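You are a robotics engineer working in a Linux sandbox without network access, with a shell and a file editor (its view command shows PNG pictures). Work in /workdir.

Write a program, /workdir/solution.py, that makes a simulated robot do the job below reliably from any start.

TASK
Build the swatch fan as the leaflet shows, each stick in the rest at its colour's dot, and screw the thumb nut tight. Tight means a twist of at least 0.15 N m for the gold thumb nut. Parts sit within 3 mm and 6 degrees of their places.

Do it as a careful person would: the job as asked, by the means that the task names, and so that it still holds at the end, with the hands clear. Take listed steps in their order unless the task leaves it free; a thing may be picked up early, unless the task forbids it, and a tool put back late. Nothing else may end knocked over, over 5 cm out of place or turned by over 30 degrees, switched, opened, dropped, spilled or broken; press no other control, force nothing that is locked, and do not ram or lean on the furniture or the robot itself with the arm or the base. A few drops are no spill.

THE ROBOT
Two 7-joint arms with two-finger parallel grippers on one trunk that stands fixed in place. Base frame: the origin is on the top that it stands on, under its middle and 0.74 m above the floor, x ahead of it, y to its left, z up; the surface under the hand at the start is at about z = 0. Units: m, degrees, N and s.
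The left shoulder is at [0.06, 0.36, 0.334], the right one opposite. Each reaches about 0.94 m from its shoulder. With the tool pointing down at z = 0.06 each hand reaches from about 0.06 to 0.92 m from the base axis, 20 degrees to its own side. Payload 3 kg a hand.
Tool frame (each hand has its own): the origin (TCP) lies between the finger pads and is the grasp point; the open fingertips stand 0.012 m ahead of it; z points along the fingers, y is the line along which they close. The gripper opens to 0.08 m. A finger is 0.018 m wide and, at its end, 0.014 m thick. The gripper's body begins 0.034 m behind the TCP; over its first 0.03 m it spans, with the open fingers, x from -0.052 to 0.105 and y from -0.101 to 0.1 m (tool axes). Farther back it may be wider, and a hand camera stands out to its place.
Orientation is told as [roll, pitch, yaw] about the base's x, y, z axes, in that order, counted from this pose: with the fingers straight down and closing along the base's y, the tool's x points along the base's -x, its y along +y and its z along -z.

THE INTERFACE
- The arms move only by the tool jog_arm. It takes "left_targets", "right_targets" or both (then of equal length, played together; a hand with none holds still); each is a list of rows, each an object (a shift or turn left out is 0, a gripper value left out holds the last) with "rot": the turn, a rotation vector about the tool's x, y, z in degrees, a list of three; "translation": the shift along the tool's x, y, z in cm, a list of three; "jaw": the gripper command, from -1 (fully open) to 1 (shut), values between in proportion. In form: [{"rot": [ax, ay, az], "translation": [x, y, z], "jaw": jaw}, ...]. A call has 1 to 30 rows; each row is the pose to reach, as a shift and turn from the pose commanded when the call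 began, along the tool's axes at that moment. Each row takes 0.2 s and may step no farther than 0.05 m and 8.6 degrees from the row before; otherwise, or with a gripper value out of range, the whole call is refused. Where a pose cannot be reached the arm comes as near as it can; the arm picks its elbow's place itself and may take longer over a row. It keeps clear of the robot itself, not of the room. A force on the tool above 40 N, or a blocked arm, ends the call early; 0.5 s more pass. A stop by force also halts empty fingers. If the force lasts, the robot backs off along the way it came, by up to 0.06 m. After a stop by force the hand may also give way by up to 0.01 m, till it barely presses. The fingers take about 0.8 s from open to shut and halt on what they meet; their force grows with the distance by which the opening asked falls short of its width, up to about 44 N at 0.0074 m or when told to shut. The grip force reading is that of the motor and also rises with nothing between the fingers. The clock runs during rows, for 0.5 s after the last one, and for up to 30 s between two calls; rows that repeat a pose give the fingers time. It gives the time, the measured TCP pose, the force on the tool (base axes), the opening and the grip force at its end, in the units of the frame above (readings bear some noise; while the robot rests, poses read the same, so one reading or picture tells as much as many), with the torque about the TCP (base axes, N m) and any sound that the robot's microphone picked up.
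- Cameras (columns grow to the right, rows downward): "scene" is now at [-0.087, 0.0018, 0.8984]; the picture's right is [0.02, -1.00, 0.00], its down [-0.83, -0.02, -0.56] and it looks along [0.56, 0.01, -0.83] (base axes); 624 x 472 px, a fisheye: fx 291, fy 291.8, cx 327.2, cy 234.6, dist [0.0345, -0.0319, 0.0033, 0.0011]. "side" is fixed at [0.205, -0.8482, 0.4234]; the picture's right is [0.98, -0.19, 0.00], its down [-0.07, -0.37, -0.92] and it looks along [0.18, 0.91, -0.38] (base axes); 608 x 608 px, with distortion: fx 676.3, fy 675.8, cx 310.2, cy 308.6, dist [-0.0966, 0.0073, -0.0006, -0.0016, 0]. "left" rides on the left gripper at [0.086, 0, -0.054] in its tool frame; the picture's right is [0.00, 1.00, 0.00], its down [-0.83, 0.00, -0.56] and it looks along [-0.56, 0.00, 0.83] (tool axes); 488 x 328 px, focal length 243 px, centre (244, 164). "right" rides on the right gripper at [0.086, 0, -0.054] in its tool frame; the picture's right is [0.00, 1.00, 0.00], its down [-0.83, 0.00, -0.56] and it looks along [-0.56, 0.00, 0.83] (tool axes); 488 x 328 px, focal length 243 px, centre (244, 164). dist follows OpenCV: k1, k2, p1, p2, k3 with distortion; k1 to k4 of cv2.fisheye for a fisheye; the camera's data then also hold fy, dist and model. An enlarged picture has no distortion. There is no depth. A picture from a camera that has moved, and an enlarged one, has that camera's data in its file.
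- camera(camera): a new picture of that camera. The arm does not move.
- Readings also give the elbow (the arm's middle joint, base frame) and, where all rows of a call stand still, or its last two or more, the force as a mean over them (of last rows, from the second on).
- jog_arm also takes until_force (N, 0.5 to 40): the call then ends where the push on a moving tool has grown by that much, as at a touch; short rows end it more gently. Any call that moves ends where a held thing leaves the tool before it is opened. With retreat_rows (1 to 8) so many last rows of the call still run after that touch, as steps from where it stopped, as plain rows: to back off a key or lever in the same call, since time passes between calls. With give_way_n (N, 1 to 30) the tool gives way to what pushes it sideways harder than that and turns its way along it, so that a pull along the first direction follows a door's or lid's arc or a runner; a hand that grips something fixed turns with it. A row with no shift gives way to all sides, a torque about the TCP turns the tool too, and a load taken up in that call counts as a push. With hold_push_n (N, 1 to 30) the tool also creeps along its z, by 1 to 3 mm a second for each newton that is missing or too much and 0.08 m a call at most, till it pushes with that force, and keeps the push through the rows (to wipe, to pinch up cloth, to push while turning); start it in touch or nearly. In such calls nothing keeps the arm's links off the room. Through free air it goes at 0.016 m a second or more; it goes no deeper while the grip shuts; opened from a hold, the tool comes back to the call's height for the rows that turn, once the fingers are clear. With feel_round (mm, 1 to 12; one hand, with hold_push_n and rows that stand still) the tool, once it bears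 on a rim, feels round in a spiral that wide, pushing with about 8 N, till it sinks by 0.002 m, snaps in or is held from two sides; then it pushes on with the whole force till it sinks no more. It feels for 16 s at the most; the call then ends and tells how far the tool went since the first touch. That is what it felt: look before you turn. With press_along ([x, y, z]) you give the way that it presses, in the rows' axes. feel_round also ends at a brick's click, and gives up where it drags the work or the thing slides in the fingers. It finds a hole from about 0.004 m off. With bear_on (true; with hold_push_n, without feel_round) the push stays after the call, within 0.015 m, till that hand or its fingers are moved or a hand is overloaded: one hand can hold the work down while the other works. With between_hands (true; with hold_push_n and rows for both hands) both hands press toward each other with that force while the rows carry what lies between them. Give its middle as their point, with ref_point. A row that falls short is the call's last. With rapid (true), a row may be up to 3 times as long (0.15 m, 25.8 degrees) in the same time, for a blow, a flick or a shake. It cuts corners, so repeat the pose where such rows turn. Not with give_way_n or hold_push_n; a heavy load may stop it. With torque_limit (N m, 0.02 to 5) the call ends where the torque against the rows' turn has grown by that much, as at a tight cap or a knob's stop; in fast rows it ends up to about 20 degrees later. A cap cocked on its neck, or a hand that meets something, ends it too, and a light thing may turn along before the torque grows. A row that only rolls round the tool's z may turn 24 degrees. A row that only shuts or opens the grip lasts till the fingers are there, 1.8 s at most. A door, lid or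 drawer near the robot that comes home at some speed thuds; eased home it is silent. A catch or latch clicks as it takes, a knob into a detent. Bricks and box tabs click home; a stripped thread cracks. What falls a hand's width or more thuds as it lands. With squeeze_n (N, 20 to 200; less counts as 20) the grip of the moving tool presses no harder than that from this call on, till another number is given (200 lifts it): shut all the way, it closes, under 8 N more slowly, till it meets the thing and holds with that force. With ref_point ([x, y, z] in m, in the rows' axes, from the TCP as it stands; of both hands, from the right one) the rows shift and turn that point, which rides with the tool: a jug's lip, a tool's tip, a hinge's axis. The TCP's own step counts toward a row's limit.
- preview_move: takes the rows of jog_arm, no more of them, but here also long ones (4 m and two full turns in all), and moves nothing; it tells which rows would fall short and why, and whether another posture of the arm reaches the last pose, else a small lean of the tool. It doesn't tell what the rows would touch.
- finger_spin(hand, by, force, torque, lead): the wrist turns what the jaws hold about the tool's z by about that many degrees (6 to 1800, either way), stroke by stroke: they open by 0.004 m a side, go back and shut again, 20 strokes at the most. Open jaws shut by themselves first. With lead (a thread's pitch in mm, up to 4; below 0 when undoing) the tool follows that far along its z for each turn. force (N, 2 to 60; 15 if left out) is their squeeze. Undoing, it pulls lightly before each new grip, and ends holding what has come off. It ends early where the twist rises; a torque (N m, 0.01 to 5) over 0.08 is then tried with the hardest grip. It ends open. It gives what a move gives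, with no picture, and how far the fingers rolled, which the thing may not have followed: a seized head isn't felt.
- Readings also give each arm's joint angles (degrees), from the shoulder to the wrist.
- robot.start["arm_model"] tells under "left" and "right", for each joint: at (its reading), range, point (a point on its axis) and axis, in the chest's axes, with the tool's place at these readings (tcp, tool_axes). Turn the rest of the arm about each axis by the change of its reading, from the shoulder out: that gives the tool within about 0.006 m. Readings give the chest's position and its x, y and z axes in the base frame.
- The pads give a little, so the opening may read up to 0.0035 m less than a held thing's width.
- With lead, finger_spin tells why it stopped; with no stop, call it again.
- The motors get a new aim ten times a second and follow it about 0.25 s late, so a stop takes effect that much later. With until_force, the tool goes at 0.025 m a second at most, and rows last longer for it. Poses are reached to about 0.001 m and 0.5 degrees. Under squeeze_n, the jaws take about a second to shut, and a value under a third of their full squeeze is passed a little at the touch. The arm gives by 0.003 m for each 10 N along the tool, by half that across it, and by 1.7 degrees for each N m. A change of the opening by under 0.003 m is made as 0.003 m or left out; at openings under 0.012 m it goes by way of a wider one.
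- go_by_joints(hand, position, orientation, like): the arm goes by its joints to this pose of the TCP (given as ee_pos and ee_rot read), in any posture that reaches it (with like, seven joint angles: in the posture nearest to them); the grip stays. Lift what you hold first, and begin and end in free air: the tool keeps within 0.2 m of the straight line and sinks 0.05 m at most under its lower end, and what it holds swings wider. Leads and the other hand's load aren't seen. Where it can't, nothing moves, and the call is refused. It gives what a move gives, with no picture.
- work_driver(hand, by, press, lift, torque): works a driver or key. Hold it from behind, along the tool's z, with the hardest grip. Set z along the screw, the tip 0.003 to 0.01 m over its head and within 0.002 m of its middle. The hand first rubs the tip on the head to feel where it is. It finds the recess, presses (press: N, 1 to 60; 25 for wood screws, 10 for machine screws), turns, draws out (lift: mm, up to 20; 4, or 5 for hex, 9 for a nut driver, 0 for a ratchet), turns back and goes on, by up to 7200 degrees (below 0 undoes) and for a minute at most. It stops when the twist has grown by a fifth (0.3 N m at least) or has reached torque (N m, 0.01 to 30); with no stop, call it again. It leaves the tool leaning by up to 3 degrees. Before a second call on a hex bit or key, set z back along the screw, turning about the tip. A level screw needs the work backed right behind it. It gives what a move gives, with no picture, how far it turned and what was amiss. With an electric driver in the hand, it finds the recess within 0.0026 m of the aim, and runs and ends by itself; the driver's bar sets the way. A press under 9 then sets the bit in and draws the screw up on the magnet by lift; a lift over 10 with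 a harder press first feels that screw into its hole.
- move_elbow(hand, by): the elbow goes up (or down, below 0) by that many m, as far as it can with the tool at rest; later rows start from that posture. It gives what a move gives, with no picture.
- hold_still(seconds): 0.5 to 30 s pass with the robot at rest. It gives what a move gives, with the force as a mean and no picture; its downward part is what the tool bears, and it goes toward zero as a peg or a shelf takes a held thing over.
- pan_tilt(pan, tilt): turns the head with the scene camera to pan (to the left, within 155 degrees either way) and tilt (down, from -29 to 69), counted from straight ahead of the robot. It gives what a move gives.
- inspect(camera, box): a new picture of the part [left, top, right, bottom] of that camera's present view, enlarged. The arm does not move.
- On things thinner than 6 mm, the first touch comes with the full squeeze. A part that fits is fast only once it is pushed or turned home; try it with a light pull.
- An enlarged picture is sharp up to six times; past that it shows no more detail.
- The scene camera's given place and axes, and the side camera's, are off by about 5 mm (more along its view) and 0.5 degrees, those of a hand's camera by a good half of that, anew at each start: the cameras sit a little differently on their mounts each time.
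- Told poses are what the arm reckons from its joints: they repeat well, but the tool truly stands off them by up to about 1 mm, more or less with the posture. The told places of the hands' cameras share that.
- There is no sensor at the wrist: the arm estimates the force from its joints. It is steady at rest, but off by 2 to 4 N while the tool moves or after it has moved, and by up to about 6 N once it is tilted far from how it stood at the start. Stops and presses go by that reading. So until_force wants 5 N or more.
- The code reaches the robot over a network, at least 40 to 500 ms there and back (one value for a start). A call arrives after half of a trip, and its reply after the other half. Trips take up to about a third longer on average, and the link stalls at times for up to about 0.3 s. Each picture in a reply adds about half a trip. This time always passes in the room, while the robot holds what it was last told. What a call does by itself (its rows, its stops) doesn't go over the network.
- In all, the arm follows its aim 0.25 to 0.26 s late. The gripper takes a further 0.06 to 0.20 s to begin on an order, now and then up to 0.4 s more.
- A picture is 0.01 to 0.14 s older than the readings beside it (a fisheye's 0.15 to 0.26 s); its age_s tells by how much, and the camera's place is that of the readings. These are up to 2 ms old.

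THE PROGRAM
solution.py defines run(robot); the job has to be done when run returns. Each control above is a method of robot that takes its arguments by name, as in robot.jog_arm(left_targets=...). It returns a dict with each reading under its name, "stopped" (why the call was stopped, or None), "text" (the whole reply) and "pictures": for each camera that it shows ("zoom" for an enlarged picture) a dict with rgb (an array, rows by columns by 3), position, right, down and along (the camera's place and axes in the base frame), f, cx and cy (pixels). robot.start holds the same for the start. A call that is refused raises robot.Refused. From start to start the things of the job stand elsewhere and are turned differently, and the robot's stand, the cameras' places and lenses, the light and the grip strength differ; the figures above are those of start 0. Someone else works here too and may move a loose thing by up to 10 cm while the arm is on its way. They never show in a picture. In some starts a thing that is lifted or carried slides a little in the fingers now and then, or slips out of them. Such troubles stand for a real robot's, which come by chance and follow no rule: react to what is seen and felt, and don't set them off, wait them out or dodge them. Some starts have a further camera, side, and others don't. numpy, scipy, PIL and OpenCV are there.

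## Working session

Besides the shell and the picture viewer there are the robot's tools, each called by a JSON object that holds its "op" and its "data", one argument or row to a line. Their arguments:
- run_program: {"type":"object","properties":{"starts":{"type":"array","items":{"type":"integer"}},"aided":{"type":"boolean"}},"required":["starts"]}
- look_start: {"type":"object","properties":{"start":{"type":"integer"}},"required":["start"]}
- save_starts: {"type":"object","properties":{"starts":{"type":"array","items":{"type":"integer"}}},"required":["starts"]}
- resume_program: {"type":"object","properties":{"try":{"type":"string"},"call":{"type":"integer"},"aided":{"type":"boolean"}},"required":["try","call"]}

Start 0 reads:
t: 0.0
left_ee_pos: [0.5574, -0.0176, 0.3027]
left_ee_rot: [0.0, 0.0, 0.1]
left_force: [0.0, 0.0, 0.0]
left_ft_torque: [0.0, 0.0, 0.0]
left_opening: 0.08
left_grasp_force: 0.0
left_joint angles: [33.6, 14.6, 3.9, 103.7, -1.1, 61.7, 38.0]
left_elbow: [0.1899, 0.2671, 0.619]
right_ee_pos: [0.4381, -0.3837, 0.3397]
right_ee_rot: [0.0, 0.0, 0.0]
right_force: [0.0, 0.0, 0.0]
right_ft_torque: [0.0, 0.0, 0.0]
right_opening: 0.08
right_grasp_force: 0.0
right_joint angles: [-3.2, -30.4, -0.4, 147.5, -0.2, 62.9, -3.4]
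right_elbow: [-0.029, -0.356, 0.648]
chest position: [0.0001, -0.0, 0.3341]
chest axes: [[1.0, 0.0004, 0.0], [-0.0004, 1.0, 0.0], [0.0, 0.0, 1.0]]
head pan, tilt: [1.4, 56.0]
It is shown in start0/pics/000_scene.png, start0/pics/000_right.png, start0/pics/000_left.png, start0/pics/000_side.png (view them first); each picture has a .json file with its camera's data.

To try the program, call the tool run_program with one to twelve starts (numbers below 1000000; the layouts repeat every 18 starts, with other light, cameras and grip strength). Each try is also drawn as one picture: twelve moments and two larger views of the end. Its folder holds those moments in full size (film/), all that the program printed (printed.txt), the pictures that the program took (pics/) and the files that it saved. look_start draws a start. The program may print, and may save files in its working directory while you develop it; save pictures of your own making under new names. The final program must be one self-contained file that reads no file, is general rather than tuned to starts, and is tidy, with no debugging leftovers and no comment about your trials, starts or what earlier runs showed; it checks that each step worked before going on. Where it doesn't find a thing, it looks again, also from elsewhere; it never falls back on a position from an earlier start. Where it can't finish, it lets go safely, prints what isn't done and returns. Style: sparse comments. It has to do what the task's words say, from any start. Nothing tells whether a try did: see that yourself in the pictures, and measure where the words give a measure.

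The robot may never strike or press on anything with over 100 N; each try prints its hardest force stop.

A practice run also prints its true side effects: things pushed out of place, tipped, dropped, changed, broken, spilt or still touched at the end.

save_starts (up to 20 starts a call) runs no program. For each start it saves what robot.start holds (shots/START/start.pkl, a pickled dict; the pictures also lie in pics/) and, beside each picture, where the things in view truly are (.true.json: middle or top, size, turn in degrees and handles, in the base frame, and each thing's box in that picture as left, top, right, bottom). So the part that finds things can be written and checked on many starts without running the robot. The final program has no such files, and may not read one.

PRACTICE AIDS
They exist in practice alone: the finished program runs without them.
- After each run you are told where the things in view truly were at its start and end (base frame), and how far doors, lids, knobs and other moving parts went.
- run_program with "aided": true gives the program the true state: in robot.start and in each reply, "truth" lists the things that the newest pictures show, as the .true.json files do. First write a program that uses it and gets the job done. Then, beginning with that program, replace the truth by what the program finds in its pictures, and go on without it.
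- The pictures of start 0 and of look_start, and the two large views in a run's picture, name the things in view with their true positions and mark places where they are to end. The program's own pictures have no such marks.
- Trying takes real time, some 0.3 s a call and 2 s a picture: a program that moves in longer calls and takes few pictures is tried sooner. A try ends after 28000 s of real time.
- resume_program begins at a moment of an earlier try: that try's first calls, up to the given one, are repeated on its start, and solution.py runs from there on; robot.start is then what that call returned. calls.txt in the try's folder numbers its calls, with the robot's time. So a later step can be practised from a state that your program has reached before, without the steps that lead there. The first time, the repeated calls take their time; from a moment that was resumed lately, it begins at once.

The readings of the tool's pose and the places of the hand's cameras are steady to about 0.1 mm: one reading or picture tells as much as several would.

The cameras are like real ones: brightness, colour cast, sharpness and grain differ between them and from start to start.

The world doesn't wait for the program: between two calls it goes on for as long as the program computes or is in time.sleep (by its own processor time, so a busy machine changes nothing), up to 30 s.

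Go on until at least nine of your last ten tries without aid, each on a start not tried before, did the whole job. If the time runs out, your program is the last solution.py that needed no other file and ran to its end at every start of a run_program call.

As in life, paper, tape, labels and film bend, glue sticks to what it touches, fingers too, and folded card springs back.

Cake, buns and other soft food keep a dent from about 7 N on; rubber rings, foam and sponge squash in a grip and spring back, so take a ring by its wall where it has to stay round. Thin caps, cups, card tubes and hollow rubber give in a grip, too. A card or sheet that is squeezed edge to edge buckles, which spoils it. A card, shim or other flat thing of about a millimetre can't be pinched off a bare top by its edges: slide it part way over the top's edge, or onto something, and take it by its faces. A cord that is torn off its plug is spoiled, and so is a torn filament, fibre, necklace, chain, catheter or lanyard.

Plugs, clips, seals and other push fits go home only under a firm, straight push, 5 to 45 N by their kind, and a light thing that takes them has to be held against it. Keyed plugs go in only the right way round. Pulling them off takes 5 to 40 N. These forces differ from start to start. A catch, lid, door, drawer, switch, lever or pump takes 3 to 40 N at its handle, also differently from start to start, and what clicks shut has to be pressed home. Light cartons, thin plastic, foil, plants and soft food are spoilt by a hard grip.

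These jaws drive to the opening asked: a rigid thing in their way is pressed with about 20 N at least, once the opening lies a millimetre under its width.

```bash
cd /workdir; ls -laR . | head -50; cat start0/pics/*.json
```

```text
.:
total 16
drwxr-xr-x  4 agent agent 4096 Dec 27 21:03 .
drwxr-xr-x 22 root  root  4096 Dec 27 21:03 ..
drwxr-xr-x  2 agent agent 4096 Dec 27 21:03 pics
drwxr-xr-x  3 agent agent 4096 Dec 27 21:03 start0

./pics:
total 8
drwxr-xr-x 2 agent agent 4096 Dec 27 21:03 .
drwxr-xr-x 4 agent agent 4096 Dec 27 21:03 ..

./start0:
total 12
drwxr-xr-x 3 agent agent 4096 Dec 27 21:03 .
drwxr-xr-x 4 agent agent 4096 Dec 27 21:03 ..
drwxr-xr-x 2 agent agent 4096 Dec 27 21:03 pics

./start0/pics:
total 1376
drwxr-xr-x 2 agent agent   4096 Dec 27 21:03 .
drwxr-xr-x 3 agent agent   4096 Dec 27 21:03 ..
-rw-r--r-- 1 agent agent    197 Jan  1  1970 000_left.json
-rw-r--r-- 1 agent agent 241691 Jan  1  1970 000_left.png
-rw-r--r-- 1 agent agent    198 Jan  1  1970 000_right.json
-rw-r--r-- 1 agent agent 217109 Jan  1  1970 000_right.png
-rw-r--r-- 1 agent agent    274 Jan  1  1970 000_scene.json
-rw-r--r-- 1 agent agent 376602 Jan  1  1970 000_scene.png
-rw-r--r-- 1 agent agent    277 Jan  1  1970 000_side.json
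-rw-r--r-- 1 agent agent 538410 Jan  1  1970 000_side.png
{"position": [0.4719, -0.018, 0.3563], "right": [-0.0011, 1.0, -0.0013], "down": [0.8265, 0.0016, 0.5629], "along": [0.5628, -0.0004, -0.8265], "f": 242.9, "cx": 244.0, "cy": 164.0, "age_s": 0.033}{"position": [0.3518, -0.3835, 0.3933], "right": [-0.0003, 1.0, -0.0011], "down": [0.8263, 0.0009, 0.5632], "along": [0.5632, -0.0007, -0.8263], "f": 242.9, "cx": 244.0, "cy": 164.0, "age_s": 0.023}{"position": [-0.087, 0.0018, 0.8984], "right": [0.0249, -0.9997, 0.0], "down": [-0.8284, -0.0206, -0.5598], "along": [0.5596, 0.0139, -0.8286], "f": 291.0, "cx": 327.2, "cy": 234.6, "fy": 291.8, "dist": [0.0345, -0.0319, 0.0033, 0.0011], "model": "fisheye", "age_s": 0.225}{"position": [0.205, -0.8482, 0.4234], "right": [0.981, -0.1942, 0.0], "down": [-0.0739, -0.3735, -0.9247], "along": [0.1796, 0.9071, -0.3807], "f": 676.3, "cx": 310.2, "cy": 308.6, "fy": 675.8, "dist": [-0.0966, 0.0073, -0.0006, -0.0016, 0], "model": "radial", "age_s": 0.072}
```

View /workdir/start0/pics/000_scene.png

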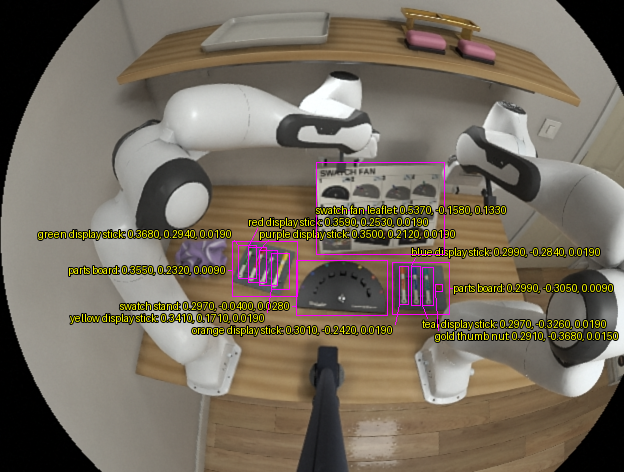

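View /workdir/start0/pics/000_right.png

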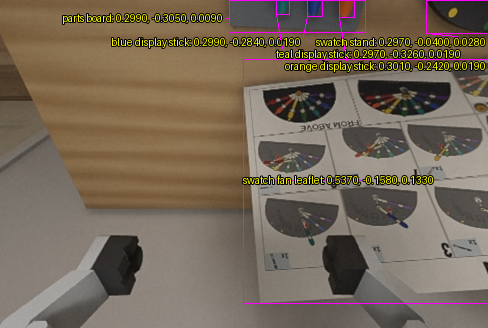

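View /workdir/start0/pics/000_left.png

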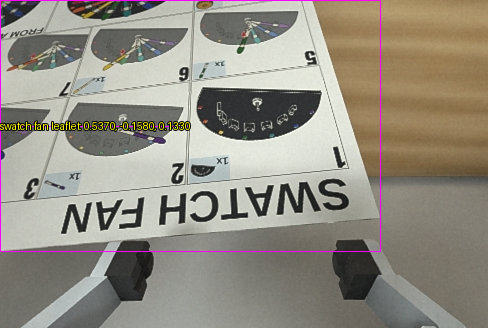

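View /workdir/start0/pics/000_side.png

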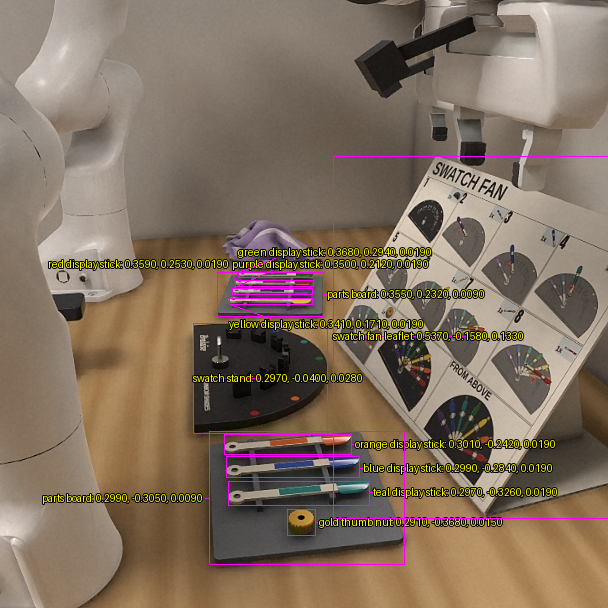

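{"op": "save_starts", "data": {
  "starts": [0,1,2,3,4,5,6,7,8,9,10,11,12,13,14,15,16,17]
}}

```text
shots/0: start.pkl, pics/000_scene.true.json, pics/000_right.true.json, pics/000_left.true.json, pics/000_side.true.json
shots/1: start.pkl, pics/000_scene.true.json, pics/000_right.true.json, pics/000_left.true.json, pics/000_side.true.json
shots/2: start.pkl, pics/000_scene.true.json, pics/000_right.true.json, pics/000_left.true.json, pics/000_side.true.json
shots/3: start.pkl, pics/000_scene.true.json, pics/000_right.true.json, pics/000_left.true.json, pics/000_side.true.json
shots/4: start.pkl, pics/000_scene.true.json, pics/000_right.true.json, pics/000_left.true.json, pics/000_side.true.json
shots/5: start.pkl, pics/000_scene.true.json, pics/000_right.true.json, pics/000_left.true.json, pics/000_side.true.json
shots/6: start.pkl, pics/000_scene.true.json, pics/000_right.true.json, pics/000_left.true.json, pics/000_side.true.json
shots/7: start.pkl, pics/000_scene.true.json, pics/000_right.true.json, pics/000_left.true.json, pics/000_side.true.json
shots/8: start.pkl, pics/000_scene.true.json, pics/000_right.true.json, pics/000_left.true.json, pics/000_side.true.json
shots/9: start.pkl, pics/000_scene.true.json, pics/000_right.true.json, pics/000_left.true.json, pics/000_side.true.json
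shots/10: start.pkl, pics/000_scene.true.json, pics/000_right.true.json, pics/000_left.true.json, pics/000_side.true.json
shots/11: start.pkl, pics/000_scene.true.json, pics/000_right.true.json, pics/000_left.true.json, pics/000_side.true.json
shots/12: start.pkl, pics/000_scene.true.json, pics/000_right.true.json, pics/000_left.true.json, pics/000_side.true.json
shots/13: start.pkl, pics/000_scene.true.json, pics/000_right.true.json, pics/000_left.true.json, pics/000_side.true.json
shots/14: start.pkl, pics/000_scene.true.json, pics/000_right.true.json, pics/000_left.true.json, pics/000_side.true.json
shots/15: start.pkl, pics/000_scene.true.json, pics/000_right.true.json, pics/000_left.true.json, pics/000_side.true.json
shots/16: start.pkl, pics/000_scene.true.json, pics/000_right.true.json, pics/000_left.true.json, pics/000_side.true.json
shots/17: start.pkl, pics/000_scene.true.json, pics/000_right.true.json, pics/000_left.true.json, pics/000_side.true.json
```

```bash
cd /workdir; ls shots/0 shots/0/pics; cat shots/0/pics/000_scene.true.json; echo; python3 -c "
import pickle
s=pickle.load(open('shots/0/start.pkl','rb'))
for k,v in s.items():
    if k=='pictures':
        for c,p in v.items(): print(c,{a:(b if a!='rgb' else b.shape) for a,b in p.items()})
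    else: print(k,v)
"; nproc; free -g; python3 -c "import cv2,scipy,numpy,sys;print(cv2.__version__,scipy.__version__,numpy.__version__,sys.version)"; pip list 2>/dev/null
```

```text
shots/0:
pics
start.pkl

shots/0/pics:
000_left.json
000_left.png
000_left.true.json
000_right.json
000_right.png
000_right.true.json
000_scene.json
000_scene.png
000_scene.true.json
000_side.json
000_side.png
000_side.true.json
{"time_s": 0.0, "things": [{"name": "swatch stand", "centre": [0.297, -0.04, 0.028], "size": [0.284, 0.178, 0.057], "yaw": -92.0, "tilt": 0, "foot_top_z": [0.0, 0.057], "box": [296, 260, 387, 315]}, {"name": "purple display stick", "centre": [0.35, 0.212, 0.019], "size": [0.017, 0.136, 0.004], "yaw": -103.0, "tilt": 0, "foot_top_z": [0.017, 0.021], "box": [259, 250, 277, 285]}, {"name": "blue display stick", "centre": [0.299, -0.284, 0.019], "size": [0.017, 0.136, 0.004], "yaw": -92.0, "tilt": 0, "foot_top_z": [0.017, 0.021], "box": [411, 266, 420, 305]}, {"name": "teal display stick", "centre": [0.297, -0.326, 0.019], "size": [0.017, 0.136, 0.004], "yaw": -92.0, "tilt": 0, "foot_top_z": [0.017, 0.021], "box": [422, 267, 433, 305]}, {"name": "green display stick", "centre": [0.368, 0.294, 0.019], "size": [0.017, 0.136, 0.004], "yaw": -103.0, "tilt": 0, "foot_top_z": [0.017, 0.021], "box": [238, 245, 256, 278]}, {"name": "yellow display stick", "centre": [0.341, 0.171, 0.019], "size": [0.017, 0.136, 0.004], "yaw": -103.0, "tilt": 0, "foot_top_z": [0.017, 0.021], "box": [271, 253, 289, 289]}, {"name": "orange display stick", "centre": [0.301, -0.242, 0.019], "size": [0.017, 0.136, 0.004], "yaw": -92.0, "tilt": 0, "foot_top_z": [0.017, 0.021], "box": [399, 266, 408, 304]}, {"name": "red display stick", "centre": [0.359, 0.253, 0.019], "size": [0.017, 0.136, 0.004], "yaw":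 -103.0, "tilt": 0, "foot_top_z": [0.017, 0.021], "box": [248, 247, 266, 282]}, {"name": "gold thumb nut", "centre": [0.291, -0.368, 0.015], "size": [0.025, 0.025, 0.014], "yaw": 88.0, "tilt": 0, "foot_top_z": [0.008, 0.022], "box": [435, 284, 442, 291]}, {"name": "swatch fan leaflet", "centre": [0.537, -0.158, 0.133], "size": [0.42, 0.193, 0.265], "yaw": -83.0, "tilt": 0, "foot_top_z": [0.0, 0.265], "box": [316, 162, 444, 254]}, {"name": "parts board", "centre": [0.299, -0.305, 0.009], "size": [0.18, 0.17, 0.017], "yaw": -92.0, "tilt": 0, "foot_top_z": [0.0, 0.017], "box": [392, 262, 449, 314]}, {"name": "parts board", "centre": [0.355, 0.232, 0.009], "size": [0.18, 0.17, 0.017], "yaw": -103.0, "tilt": 0, "foot_top_z": [0.0, 0.017], "box": [232, 241, 297, 296]}]}
stopped None
text t: 0.0
left_ee_pos: [0.5574, -0.0176, 0.3027]
left_ee_rot: [0.0, 0.0, 0.1]
left_force: [0.0, 0.0, 0.0]
left_ft_torque: [0.0, 0.0, 0.0]
left_opening: 0.08
left_grasp_force: 0.0
left_joint angles: [33.6, 14.6, 3.9, 103.7, -1.1, 61.7, 38.0]
left_elbow: [0.1899, 0.2671, 0.619]
right_ee_pos: [0.4381, -0.3837, 0.3397]
right_ee_rot: [0.0, 0.0, 0.0]
right_force: [0.0, 0.0, 0.0]
right_ft_torque: [0.0, 0.0, 0.0]
right_opening: 0.08
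right_grasp_force: 0.0
right_joint angles: [-3.2, -30.4, -0.4, 147.5, -0.2, 62.9, -3.4]
right_elbow: [-0.029, -0.356, 0.648]
chest position: [0.0001, -0.0, 0.3341]
chest axes: [[1.0, 0.0004, 0.0], [-0.0004, 1.0, 0.0], [0.0, 0.0, 1.0]]
head pan, tilt: [1.4, 56.0]
t 0.0
left_ee_pos [0.5574, -0.0176, 0.3027]
left_ee_rot [0.0, 0.0, 0.1]
left_force [0.0, 0.0, 0.0]
left_ft_torque [0.0, 0.0, 0.0]
left_opening 0.08
left_grasp_force 0.0
left_joint angles [33.6, 14.6, 3.9, 103.7, -1.1, 61.7, 38.0]
left_elbow [0.1899, 0.2671, 0.619]
right_ee_pos [0.4381, -0.3837, 0.3397]
right_ee_rot [0.0, 0.0, 0.0]
right_force [0.0, 0.0, 0.0]
right_ft_torque [0.0, 0.0, 0.0]
right_opening 0.08
right_grasp_force 0.0
right_joint angles [-3.2, -30.4, -0.4, 147.5, -0.2, 62.9, -3.4]
right_elbow [-0.029, -0.356, 0.648]
chest position [0.0001, -0.0, 0.3341]
chest axes [[1.0, 0.0004, 0.0], [-0.0004, 1.0, 0.0], [0.0, 0.0, 1.0]]
head pan, tilt [1.4, 56.0]
scene {'position': array([-0.087 ,  0.0018,  0.8984]), 'right': array([ 0.0249, -0.9997,  0.    ]), 'down': array([-0.8284, -0.0206, -0.5598]), 'along': array([ 0.5596,  0.0139, -0.8286]), 'f': 291.0, 'cx': 327.2, 'cy': 234.6, 'fy': 291.8, 'dist': array([ 0.0345, -0.0319,  0.0033,  0.0011]), 'model': 'fisheye', 'age_s': 0.225, 'rgb': (472, 624, 3)}
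right {'position': array([ 0.3518, -0.3835,  0.3933]), 'right': array([-3.0e-04,  1.0e+00, -1.1e-03]), 'down': array([0.8263, 0.0009, 0.5632]), 'along': array([ 5.632e-01, -7.000e-04, -8.263e-01]), 'f': 242.9, 'cx': 244.0, 'cy': 164.0, 'age_s': 0.023, 'rgb': (328, 488, 3)}
left {'position': array([ 0.4719, -0.018 ,  0.3563]), 'right': array([-0.0011,  1.    , -0.0013]), 'down': array([0.8265, 0.0016, 0.5629]), 'along': array([ 5.628e-01, -4.000e-04, -8.265e-01]), 'f': 242.9, 'cx': 244.0, 'cy': 164.0, 'age_s': 0.033, 'rgb': (328, 488, 3)}
side {'position': array([ 0.205 , -0.8482,  0.4234]), 'right': array([ 0.981 , -0.1942,  0.    ]), 'down': array([-0.0739, -0.3735, -0.9247]), 'along': array([ 0.1796,  0.9071, -0.3807]), 'f': 676.3, 'cx': 310.2, 'cy': 308.6, 'fy': 675.8, 'dist': array([-0.0966,  0.0073, -0.0006, -0.0016,  0.    ]), 'model': 'radial', 'age_s': 0.072, 'rgb': (608, 608, 3)}
arm_model {'left': {'at': [33.61, 14.63, 3.92, 103.69, -1.1, 61.73, 37.99], 'range': [[-164.0, 164.0], [-99.0, 99.0], [-164.0, 164.0], [6.0, 174.0], [-164.0, 164.0], [-33.0, 179.0], [-209.0, 119.0]], 'point': [[0.06, 0.36, 0.0], [0.06, 0.36, 0.0], [0.1264, 0.3158, 0.3058], [0.1896, 0.267, 0.285], [0.4882, 0.0363, 0.1758], [0.4882, 0.0363, 0.1758], [0.5575, -0.0178, 0.0687]], 'axis': [[0.0, 0.0, -1.0], [0.5536, 0.8328, 0.0], [-0.2103, 0.1398, -0.9676], [0.6074, 0.7942, -0.0173], [-0.6945, 0.5415, 0.4737], [0.6148, 0.7887, -0.0003], [0.0003, 0.0002, 1.0]], 'slides': [False, False, False, False, False, False, False], 'tcp': [0.5575, -0.0178, -0.0313], 'tool_axes': [[-1.0, -0.0009, 0.0003], [-0.0009, 1.0, -0.0002], [-0.0003, -0.0002, -1.0]]}, 'right': {'at': [-3.21, -30.41, -0.39, 147.53, -0.21, 62.87, -3.44], 'range': [[-164.0, 164.0], [-99.0, 99.0], [-164.0, 164.0], [6.0, 174.0], [-164.0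, 164.0], [-33.0, 179.0], [-209.0, 119.0]], 'point': [[0.06, -0.36, 0.0], [0.06, -0.36, 0.0], [-0.0997, -0.351, 0.2726], [-0.0287, -0.3556, 0.3143], [0.35, -0.3787, 0.2127], [0.35, -0.3787, 0.2127], [0.4378, -0.3839, 0.1057]], 'axis': [[0.0, 0.0, 1.0], [0.056, 0.9984, 0.0], [-0.5054, 0.0283, 0.8624], [0.0618, 0.9981, 0.0034], [0.8884, -0.0534, -0.4559], [0.0601, 0.9982, 0.0002], [0.0002, 0.0002, -1.0]], 'slides': [False, False, False, False, False, False, False], 'tcp': [0.4379, -0.3839, 0.0057], 'tool_axes': [[-1.0, 0.0001, -0.0002], [0.0001, 1.0, 0.0002], [0.0002, 0.0002, -1.0]]}}
2
               total        used        free      shared  buff/cache   available
Mem:               3           0           3           0           0           3
Swap:              0           0           0
4.12.0 1.16.1 2.3.5 3.13.15 (main, Aug  5 2026, 12:25:43) [GCC 15.3.0]
```

```bash
cd /workdir; python3 -c "
import json,pickle,numpy as np
from PIL import Image
for s in range(18):
    t=json.load(open(f'shots/{s}/pics/000_scene.true.json'))['things']
    st=pickle.load(open(f'shots/{s}/start.pkl','rb'))
    print('==',s, st['left_ee_pos'],st['left_ee_rot'],st['right_ee_pos'],st['right_ee_rot'],st['head pan, tilt'],st['chest position'],st['pictures']['scene']['position'],[ (k,v['rgb'].shape,v['f']) for k,v in st['pictures'].items()])
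    for x in t: print('   ',x['name'],x['centre'],x['size'],x['yaw'])
ims=[Image.open(f'shots/{s}/pics/000_scene.png').resize((624,472)) for s in range(18)]
for k in range(3):
    W=Image.new('RGB',(624*3,472*2))
    for i in range(6): W.paste(ims[k*6+i],((i%3)*624,(i//3)*472))
    W.save(f'm{k}.png')
"
```

```text
== 0 [0.5574, -0.0176, 0.3027] [0.0, 0.0, 0.1] [0.4381, -0.3837, 0.3397] [0.0, 0.0, 0.0] [1.4, 56.0] [0.0001, -0.0, 0.3341] [-0.087   0.0018  0.8984] [('scene', (472, 624, 3), 291.0), ('right', (328, 488, 3), 242.9), ('left', (328, 488, 3), 242.9), ('side', (608, 608, 3), 676.3)]
    swatch stand [0.297, -0.04, 0.028] [0.284, 0.178, 0.057] -92.0
    purple display stick [0.35, 0.212, 0.019] [0.017, 0.136, 0.004] -103.0
    blue display stick [0.299, -0.284, 0.019] [0.017, 0.136, 0.004] -92.0
    teal display stick [0.297, -0.326, 0.019] [0.017, 0.136, 0.004] -92.0
    green display stick [0.368, 0.294, 0.019] [0.017, 0.136, 0.004] -103.0
    yellow display stick [0.341, 0.171, 0.019] [0.017, 0.136, 0.004] -103.0
    orange display stick [0.301, -0.242, 0.019] [0.017, 0.136, 0.004] -92.0
    red display stick [0.359, 0.253, 0.019] [0.017, 0.136, 0.004] -103.0
    gold thumb nut [0.291, -0.368, 0.015] [0.025, 0.025, 0.014] 88.0
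    swatch fan leaflet [0.537, -0.158, 0.133] [0.42, 0.193, 0.265] -83.0
    parts board [0.299, -0.305, 0.009] [0.18, 0.17, 0.017] -92.0
    parts board [0.355, 0.232, 0.009] [0.18, 0.17, 0.017] -103.0
== 1 [0.5155, 0.1551, 0.3168] [0.0, 0.0, 0.0] [0.6219, -0.2571, 0.3243] [0.0, 0.0, 0.2] [20.9, 61.3] [-0.0, 0.0, 0.334] [-0.0975  0.0239  0.8919] [('scene', (472, 624, 3), 291.0), ('right', (328, 488, 3), 242.9), ('left', (328, 488, 3), 242.9), ('side', (608, 608, 3), 503.2)]
    swatch stand [0.246, 0.078, 0.028] [0.284, 0.178, 0.057] 4.0
    purple display stick [0.303, 0.289, 0.019] [0.017, 0.136, 0.004] -101.0
    blue display stick [0.29, -0.189, 0.019] [0.017, 0.136, 0.004] -87.0
    teal display stick [0.293, -0.231, 0.019] [0.017, 0.136, 0.004] -87.0
    green display stick [0.319, 0.371, 0.019] [0.017, 0.136, 0.004] -101.0
    yellow display stick [0.295, 0.247, 0.019] [0.017, 0.136, 0.004] -101.0
    orange display stick [0.288, -0.147, 0.019] [0.017, 0.136, 0.004] -87.0
    red display stick [0.311, 0.33, 0.019] [0.017, 0.136, 0.004] -101.0
    gold thumb nut [0.291, -0.273, 0.015] [0.025, 0.025, 0.014] 93.0
    swatch fan leaflet [0.565, 0.079, 0.133] [0.42, 0.193, 0.265] -89.0
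    parts board [0.308, 0.309, 0.009] [0.18, 0.17, 0.017] -101.0
== 2 [0.558, -0.0421, 0.3173] [0.0, 0.0, -0.1] [0.4772, -0.4642, 0.2593] [0.0, 0.0, 0.1] [23.7, 68.8] [0.0, -0.0001, 0.334] [-0.1076  0.023   0.8839] [('scene', (472, 624, 3), 291.0), ('right', (328, 488, 3), 242.9), ('left', (328, 488, 3), 242.9), ('side', (608, 608, 3), 730.3)]
    swatch stand [0.237, -0.049, 0.028] [0.284, 0.178, 0.057] 158.0
    purple display stick [0.297, 0.199, 0.019] [0.017, 0.136, 0.004] -90.0
    blue display stick [0.309, -0.289, 0.019] [0.017, 0.136, 0.004] -90.0
    teal display stick [0.309, -0.331, 0.019] [0.017, 0.136, 0.004] -90.0
    green display stick [0.297, 0.283, 0.019] [0.017, 0.136, 0.004] -90.0
    yellow display stick [0.298, 0.157, 0.019] [0.017, 0.136, 0.004] -90.0
    orange display stick [0.309, -0.247, 0.019] [0.017, 0.136, 0.004] -90.0
    red display stick [0.297, 0.241, 0.019] [0.017, 0.136, 0.004] -90.0
    gold thumb nut [0.305, -0.373, 0.015] [0.025, 0.025, 0.014] 90.0
    swatch fan leaflet [0.53, 0.014, 0.133] [0.42, 0.193, 0.265] -86.0
    parts board [0.31, -0.31, 0.009] [0.18, 0.17, 0.017] -90.0
== 3 [0.606, 0.0459, 0.3095] [0.0, 0.0, 0.0] [0.3874, -0.373, 0.3256] [-0.1, 0.1, 0.0] [-16.4, 68.8] [0.0002, 0.0001, 0.3342] [-0.1036 -0.0166  0.8797] [('scene', (472, 624, 3), 291.0), ('right', (328, 488, 3), 242.9), ('left', (328, 488, 3), 242.9), ('side', (608, 608, 3), 746.2)]
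    swatch stand [0.316, -0.042, 0.028] [0.284, 0.178, 0.057] -84.0
    purple display stick [0.324, 0.211, 0.019] [0.017, 0.136, 0.004] -93.0
    blue display stick [0.285, -0.303, 0.019] [0.017, 0.136, 0.004] -89.0
    teal display stick [0.286, -0.345, 0.019] [0.017, 0.136, 0.004] -89.0
    green display stick [0.328, 0.294, 0.019] [0.017, 0.136, 0.004] -93.0
    yellow display stick [0.322, 0.169, 0.019] [0.017, 0.136, 0.004] -93.0
    orange display stick [0.285, -0.261, 0.019] [0.017, 0.136, 0.004] -89.0
    red display stick [0.326, 0.252, 0.019] [0.017, 0.136, 0.004] -93.0
    gold thumb nut [0.275, -0.381, 0.015] [0.025, 0.025, 0.014] 102.0
    swatch fan leaflet [0.562, -0.161, 0.133] [0.42, 0.193, 0.265] -86.0
    parts board [0.286, -0.324, 0.009] [0.18, 0.17, 0.017] -89.0
== 4 [0.6613, 0.0231, 0.2511] [0.0, 0.0, 0.0] [0.3715, -0.3589, 0.3247] [-0.2, 0.3, 0.0] [15.5, 65.8] [0.0001, -0.0, 0.3339] [-0.1011  0.0164  0.8869] [('scene', (472, 624, 3), 291.0), ('right', (328, 488, 3), 242.9), ('left', (328, 488, 3), 242.9), ('side', (608, 608, 3), 715.6)]
    swatch stand [0.334, -0.05, 0.028] [0.284, 0.178, 0.057] -84.0
    purple display stick [0.294, 0.216, 0.019] [0.017, 0.136, 0.004] -86.0
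    blue display stick [0.308, -0.295, 0.019] [0.017, 0.136, 0.004] -92.0
    teal display stick [0.306, -0.337, 0.019] [0.017, 0.136, 0.004] -92.0
    green display stick [0.288, 0.3, 0.019] [0.017, 0.136, 0.004] -86.0
    yellow display stick [0.297, 0.174, 0.019] [0.017, 0.136, 0.004] -86.0
    orange display stick [0.31, -0.253, 0.019] [0.017, 0.136, 0.004] -92.0
    red display stick [0.291, 0.258, 0.019] [0.017, 0.136, 0.004] -86.0
    gold thumb nut [0.3, -0.379, 0.015] [0.025, 0.025, 0.014] 88.0
    swatch fan leaflet [0.573, -0.032, 0.133] [0.42, 0.193, 0.265] -89.0
    parts board [0.308, -0.316, 0.009] [0.18, 0.17, 0.017] -92.0
== 5 [0.524, 0.3493, 0.2423] [0.0, 0.0, 0.1] [0.5454, -0.1803, 0.2818] [0.0, 0.0, 0.0] [23.3, 41.4] [-0.0002, -0.0001, 0.3339] [-0.0804  0.0342  0.9189] [('scene', (472, 624, 3), 291.0), ('right', (328, 488, 3), 242.9), ('left', (328, 488, 3), 242.9), ('side', (608, 608, 3), 746.2)]
    swatch stand [0.322, 0.115, 0.028] [0.284, 0.178, 0.057] -93.0
    purple display stick [0.339, 0.358, 0.019] [0.017, 0.136, 0.004] -91.0
    blue display stick [0.299, -0.132, 0.019] [0.017, 0.136, 0.004] -89.0
    teal display stick [0.3, -0.174, 0.019] [0.017, 0.136, 0.004] -89.0
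    green display stick [0.341, 0.442, 0.019] [0.017, 0.136, 0.004] -91.0
    yellow display stick [0.338, 0.316, 0.019] [0.017, 0.136, 0.004] -91.0
    orange display stick [0.299, -0.09, 0.019] [0.017, 0.136, 0.004] -89.0
    red display stick [0.34, 0.4, 0.019] [0.017, 0.136, 0.004] -91.0
    gold thumb nut [0.296, -0.216, 0.015] [0.025, 0.025, 0.014] 91.0
    swatch fan leaflet [0.546, 0.028, 0.133] [0.42, 0.193, 0.265] -93.0
    parts board [0.34, 0.379, 0.009] [0.18, 0.17, 0.017] -91.0
    parts board [0.3, -0.153, 0.009] [0.18, 0.17, 0.017] -89.0Traceback (most recent call last):
  File "<string>", line 8, in <module>
    for x in t: print('   ',x['name'],x['centre'],x['size'],x['yaw'])
                                                  ~^^^^^^^^
KeyError: 'size'
```

View /workdir/m0.png

```text
The path /workdir/m0.png does not exist. Please provide a valid path.
```

```bash
cd /workdir; python3 -c "
import json,pickle,numpy as np
from PIL import Image
for s in range(5,18):
    t=json.load(open(f'shots/{s}/pics/000_scene.true.json'))['things']
    st=pickle.load(open(f'shots/{s}/start.pkl','rb'))
    print('==',s, st['left_ee_pos'],st['right_ee_pos'],st['head pan, tilt'],[ (k,v['rgb'].shape,v['f']) for k,v in st['pictures'].items()])
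    print('   ',' | '.join(f\"{x['name'].replace(' display stick','')} {x.get('centre')} {x.get('yaw')}\" if 'size' in x else str(x) for x in t))
ims=[Image.open(f'shots/{s}/pics/000_scene.png').resize((624,472)) for s in range(18)]
for k in range(3):
    W=Image.new('RGB',(624*3,472*2))
    for i in range(6): W.paste(ims[k*6+i],((i%3)*624,(i//3)*472))
    W.save(f'm{k}.png')
"
```

```text
== 5 [0.524, 0.3493, 0.2423] [0.5454, -0.1803, 0.2818] [23.3, 41.4] [('scene', (472, 624, 3), 291.0), ('right', (328, 488, 3), 242.9), ('left', (328, 488, 3), 242.9), ('side', (608, 608, 3), 746.2)]
    swatch stand [0.322, 0.115, 0.028] -93.0 | purple [0.339, 0.358, 0.019] -91.0 | blue [0.299, -0.132, 0.019] -89.0 | teal [0.3, -0.174, 0.019] -89.0 | green [0.341, 0.442, 0.019] -91.0 | yellow [0.338, 0.316, 0.019] -91.0 | orange [0.299, -0.09, 0.019] -89.0 | red [0.34, 0.4, 0.019] -91.0 | gold thumb nut [0.296, -0.216, 0.015] 91.0 | swatch fan leaflet [0.546, 0.028, 0.133] -93.0 | parts board [0.34, 0.379, 0.009] -91.0 | parts board [0.3, -0.153, 0.009] -89.0 | {'name': 'purple towel', 'centre': [0.368, 0.614, 0.023], 'corners': [[0.297, 0.693, 0.004], [0.319, 0.536, 0.021], [0.479, 0.557, 0.003], [0.424, 0.702, 0.031]], 'top_z': 0.068, 'own_corners': [[0.29, 0.678, 0.003], [0.362, 0.561, 0.002], [0.479, 0.557, 0.003], [0.333, 0.696, 0.011]], 'lies_open': 0.25, 'box': [204, 275, 260, 316]}
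== 6 [0.5964, 0.0355, 0.3338] [0.4914, -0.4851, 0.3047] [35.1, 57.3] [('scene', (472, 624, 3), 291.0), ('right', (328, 488, 3), 242.9), ('left', (328, 488, 3), 242.9), ('side', (608, 608, 3), 746.2)]
    swatch stand [0.186, -0.002, 0.028] -94.0 | purple [0.249, 0.24, 0.019] -95.0 | blue [0.275, -0.243, 0.019] -94.0 | teal [0.272, -0.285, 0.019] -94.0 | green [0.257, 0.324, 0.019] -95.0 | yellow [0.245, 0.198, 0.019] -95.0 | orange [0.278, -0.201, 0.019] -94.0 | red [0.253, 0.282, 0.019] -95.0 | gold thumb nut [0.265, -0.326, 0.015] 86.0 | swatch fan leaflet [0.527, 0.003, 0.133] -91.0 | parts board [0.274, -0.264, 0.009] -94.0
== 7 [0.5062, 0.2648, 0.3008] [0.6243, -0.2477, 0.2485] [26.0, 66.2] [('scene', (472, 624, 3), 291.0), ('right', (328, 488, 3), 242.9), ('left', (328, 488, 3), 242.9), ('side', (608, 608, 3), 482.2)]
    swatch stand [0.274, 0.102, 0.028] 104.0 | purple [0.319, 0.348, 0.019] -89.0 | blue [0.309, -0.139, 0.019] -90.0 | teal [0.309, -0.181, 0.019] -90.0 | green [0.317, 0.432, 0.019] -89.0 | yellow [0.32, 0.307, 0.019] -89.0 | orange [0.309, -0.097, 0.019] -90.0 | red [0.318, 0.39, 0.019] -89.0 | gold thumb nut [0.305, -0.223, 0.015] 90.0 | swatch fan leaflet [0.598, 0.115, 0.133] -83.0 | parts board [0.319, 0.37, 0.009] -89.0 | parts board [0.31, -0.16, 0.009] -90.0
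== 8 [0.5292, 0.1376, 0.3013] [0.6425, -0.2655, 0.3295] [-15.3, 68.8] [('scene', (472, 624, 3), 291.0), ('right', (328, 488, 3), 242.9), ('left', (328, 488, 3), 242.9), ('side', (608, 608, 3), 623.8)]
    swatch stand [0.319, 0.065, 0.028] -85.0 | purple [0.309, 0.299, 0.019] -90.0 | blue [0.307, -0.203, 0.019] -90.0 | teal [0.308, -0.245, 0.019] -90.0 | green [0.309, 0.383, 0.019] -90.0 | yellow [0.309, 0.257, 0.019] -90.0 | orange [0.307, -0.161, 0.019] -90.0 | red [0.309, 0.341, 0.019] -90.0 | gold thumb nut [0.261, -0.295, 0.015] 104.0 | swatch fan leaflet [0.58, 0.119, 0.133] -77.0 | parts board [0.31, 0.32, 0.009] -90.0
== 9 [0.5615, 0.1196, 0.3044] [0.4855, -0.3282, 0.263] [-16.2, 68.8] [('scene', (472, 624, 3), 291.0), ('right', (328, 488, 3), 242.9), ('left', (328, 488, 3), 242.9), ('side', (608, 608, 3), 709.3)]
    swatch stand [0.228, 0.038, 0.028] -14.0 | purple [0.31, 0.253, 0.019] -92.0 | blue [0.276, -0.247, 0.019] -92.0 | teal [0.274, -0.289, 0.019] -92.0 | green [0.313, 0.337, 0.019] -92.0 | yellow [0.308, 0.211, 0.019] -92.0 | orange [0.277, -0.205, 0.019] -92.0 | red [0.311, 0.295, 0.019] -92.0 | gold thumb nut [0.268, -0.331, 0.015] 88.0 | swatch fan leaflet [0.565, 0.033, 0.133] -83.0 | parts board [0.276, -0.268, 0.009] -92.0 | parts board [0.311, 0.274, 0.009] -92.0
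== 10 [0.6038, 0.0284, 0.2784] [0.4155, -0.3187, 0.2893] [-33.3, 68.8] [('scene', (472, 624, 3), 291.0), ('right', (328, 488, 3), 242.9), ('left', (328, 488, 3), 242.9), ('side', (608, 608, 3), 612.3)]
    swatch stand [0.229, 0.016, 0.028] 9.0 | purple [0.253, 0.231, 0.019] -93.0 | blue [0.26, -0.236, 0.019] -92.0 | teal [0.258, -0.278, 0.019] -92.0 | green [0.258, 0.314, 0.019] -93.0 | yellow [0.251, 0.189, 0.019] -93.0 | orange [0.261, -0.194, 0.019] -92.0 | red [0.255, 0.272, 0.019] -93.0 | gold thumb nut [0.23, -0.321, 0.015] 44.0 | swatch fan leaflet [0.518, 0.033, 0.133] -96.0 | parts board [0.26, -0.257, 0.009] -92.0
== 11 [0.5575, 0.0477, 0.3093] [0.3864, -0.3441, 0.2862] [-7.9, 67.5] [('scene', (472, 624, 3), 291.0), ('right', (328, 488, 3), 242.9), ('left', (328, 488, 3), 242.9), ('side', (608, 608, 3), 676.6)]
    swatch stand [0.294, -0.046, 0.028] -86.0 | purple [0.301, 0.213, 0.019] -92.0 | blue [0.305, -0.283, 0.019] -87.0 | teal [0.307, -0.325, 0.019] -87.0 | green [0.304, 0.297, 0.019] -92.0 | yellow [0.3, 0.171, 0.019] -92.0 | orange [0.303, -0.241, 0.019] -87.0 | red [0.303, 0.255, 0.019] -92.0 | gold thumb nut [0.267, -0.37, 0.015] -162.0 | swatch fan leaflet [0.573, -0.06, 0.133] -75.0 | parts board [0.307, -0.304, 0.009] -87.0 | parts board [0.303, 0.234, 0.009] -92.0
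== 12 [0.5177, 0.0709, 0.3242] [0.504, -0.4446, 0.2631] [-0.7, 68.8] [('scene', (472, 624, 3), 291.0), ('right', (328, 488, 3), 242.9), ('left', (328, 488, 3), 242.9), ('side', (608, 608, 3), 729.2)]
    swatch stand [0.295, 0.003, 0.028] -81.0 | purple [0.335, 0.256, 0.019] -94.0 | blue [0.275, -0.239, 0.019] -91.0 | teal [0.274, -0.281, 0.019] -91.0 | green [0.341, 0.34, 0.019] -94.0 | yellow [0.332, 0.214, 0.019] -94.0 | orange [0.276, -0.197, 0.019] -91.0 | red [0.338, 0.298, 0.019] -94.0 | gold thumb nut [0.269, -0.322, 0.015] 89.0 | swatch fan leaflet [0.569, 0.123, 0.133] -83.0 | parts board [0.275, -0.26, 0.009] -91.0 | parts board [0.337, 0.277, 0.009] -94.0
== 13 [0.5577, 0.0499, 0.3452] [0.4177, -0.453, 0.3498] [19.3, 57.3] [('scene', (472, 624, 3), 291.0), ('right', (328, 488, 3), 242.9), ('left', (328, 488, 3), 242.9), ('side', (608, 608, 3), 746.2)]
    swatch stand [0.326, -0.03, 0.028] -90.0 | purple [0.315, 0.205, 0.019] -87.0 | blue [0.323, -0.288, 0.019] -86.0 | teal [0.326, -0.33, 0.019] -86.0 | green [0.311, 0.289, 0.019] -87.0 | yellow [0.317, 0.163, 0.019] -87.0 | orange [0.32, -0.246, 0.019] -86.0 | red [0.313, 0.247, 0.019] -87.0 | gold thumb nut [0.325, -0.372, 0.015] 94.0 | swatch fan leaflet [0.594, -0.104, 0.133] -98.0 | parts board [0.325, -0.309, 0.009] -86.0
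== 14 [0.4854, -0.0047, 0.2537] [0.4655, -0.484, 0.3166] [-9.9, 68.8] [('scene', (472, 624, 3), 291.0), ('right', (328, 488, 3), 242.9), ('left', (328, 488, 3), 242.9), ('side', (608, 608, 3), 746.2)]
    swatch stand [0.274, -0.047, 0.028] -98.0 | purple [0.249, 0.21, 0.019] -98.0 | blue [0.241, -0.292, 0.019] -86.0 | teal [0.245, -0.334, 0.019] -86.0 | green [0.261, 0.293, 0.019] -98.0 | yellow [0.243, 0.168, 0.019] -98.0 | orange [0.238, -0.25, 0.019] -86.0 | red [0.255, 0.251, 0.019] -98.0 | gold thumb nut [0.244, -0.376, 0.015] 94.0 | swatch fan leaflet [0.54, -0.098, 0.133] -80.0 | parts board [0.253, 0.231, 0.009] -98.0 | parts board [0.244, -0.313, 0.009] -86.0
== 15 [0.5572, 0.0503, 0.2502] [0.5617, -0.3877, 0.3464] [31.0, 68.8] [('scene', (472, 624, 3), 291.0), ('right', (328, 488, 3), 242.9), ('left', (328, 488, 3), 242.9), ('side', (608, 608, 3), 627.9)]
    swatch stand [0.271, 0.003, 0.028] -92.0 | purple [0.26, 0.26, 0.019] -84.0 | blue [0.267, -0.243, 0.019] -91.0 | teal [0.266, -0.285, 0.019] -91.0 | green [0.251, 0.343, 0.019] -84.0 | yellow [0.264, 0.218, 0.019] -84.0 | orange [0.268, -0.201, 0.019] -91.0 | red [0.255, 0.301, 0.019] -84.0 | gold thumb nut [0.261, -0.327, 0.015] 89.0 | swatch fan leaflet [0.548, 0.003, 0.133] -85.0
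== 16 [0.6941, 0.0462, 0.2998] [0.3883, -0.3469, 0.322] [28.0, 65.2] [('scene', (472, 624, 3), 291.0), ('right', (328, 488, 3), 242.9), ('left', (328, 488, 3), 242.9), ('side', (608, 608, 3), 660.9)]
    swatch stand [0.247, -0.062, 0.028] 165.0 | purple [0.341, 0.202, 0.019] -81.0 | blue [0.307, -0.292, 0.019] -97.0 | teal [0.301, -0.334, 0.019] -97.0 | green [0.329, 0.285, 0.019] -81.0 | yellow [0.348, 0.16, 0.019] -81.0 | orange [0.312, -0.251, 0.019] -97.0 | red [0.335, 0.243, 0.019] -81.0 | gold thumb nut [0.292, -0.375, 0.015] 83.0 | swatch fan leaflet [0.55, -0.121, 0.133] -89.0 | parts board [0.305, -0.313, 0.009] -97.0
== 17 [0.6618, 0.0832, 0.2602] [0.4273, -0.359, 0.2879] [-2.5, 68.8] [('scene', (472, 624, 3), 291.0), ('right', (328, 488, 3), 242.9), ('left', (328, 488, 3), 242.9), ('side', (608, 608, 3), 746.2)]
    swatch stand [0.228, 0.006, 0.028] -155.0 | purple [0.318, 0.249, 0.019] -103.0 | blue [0.28, -0.235, 0.019] -88.0 | teal [0.281, -0.277, 0.019] -88.0 | green [0.336, 0.331, 0.019] -103.0 | yellow [0.309, 0.208, 0.019] -103.0 | orange [0.278, -0.193, 0.019] -88.0 | red [0.327, 0.29, 0.019] -103.0 | gold thumb nut [0.279, -0.319, 0.015] 92.0 | swatch fan leaflet [0.58, 0.063, 0.133] -81.0 | parts board [0.281, -0.256, 0.009] -88.0
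```

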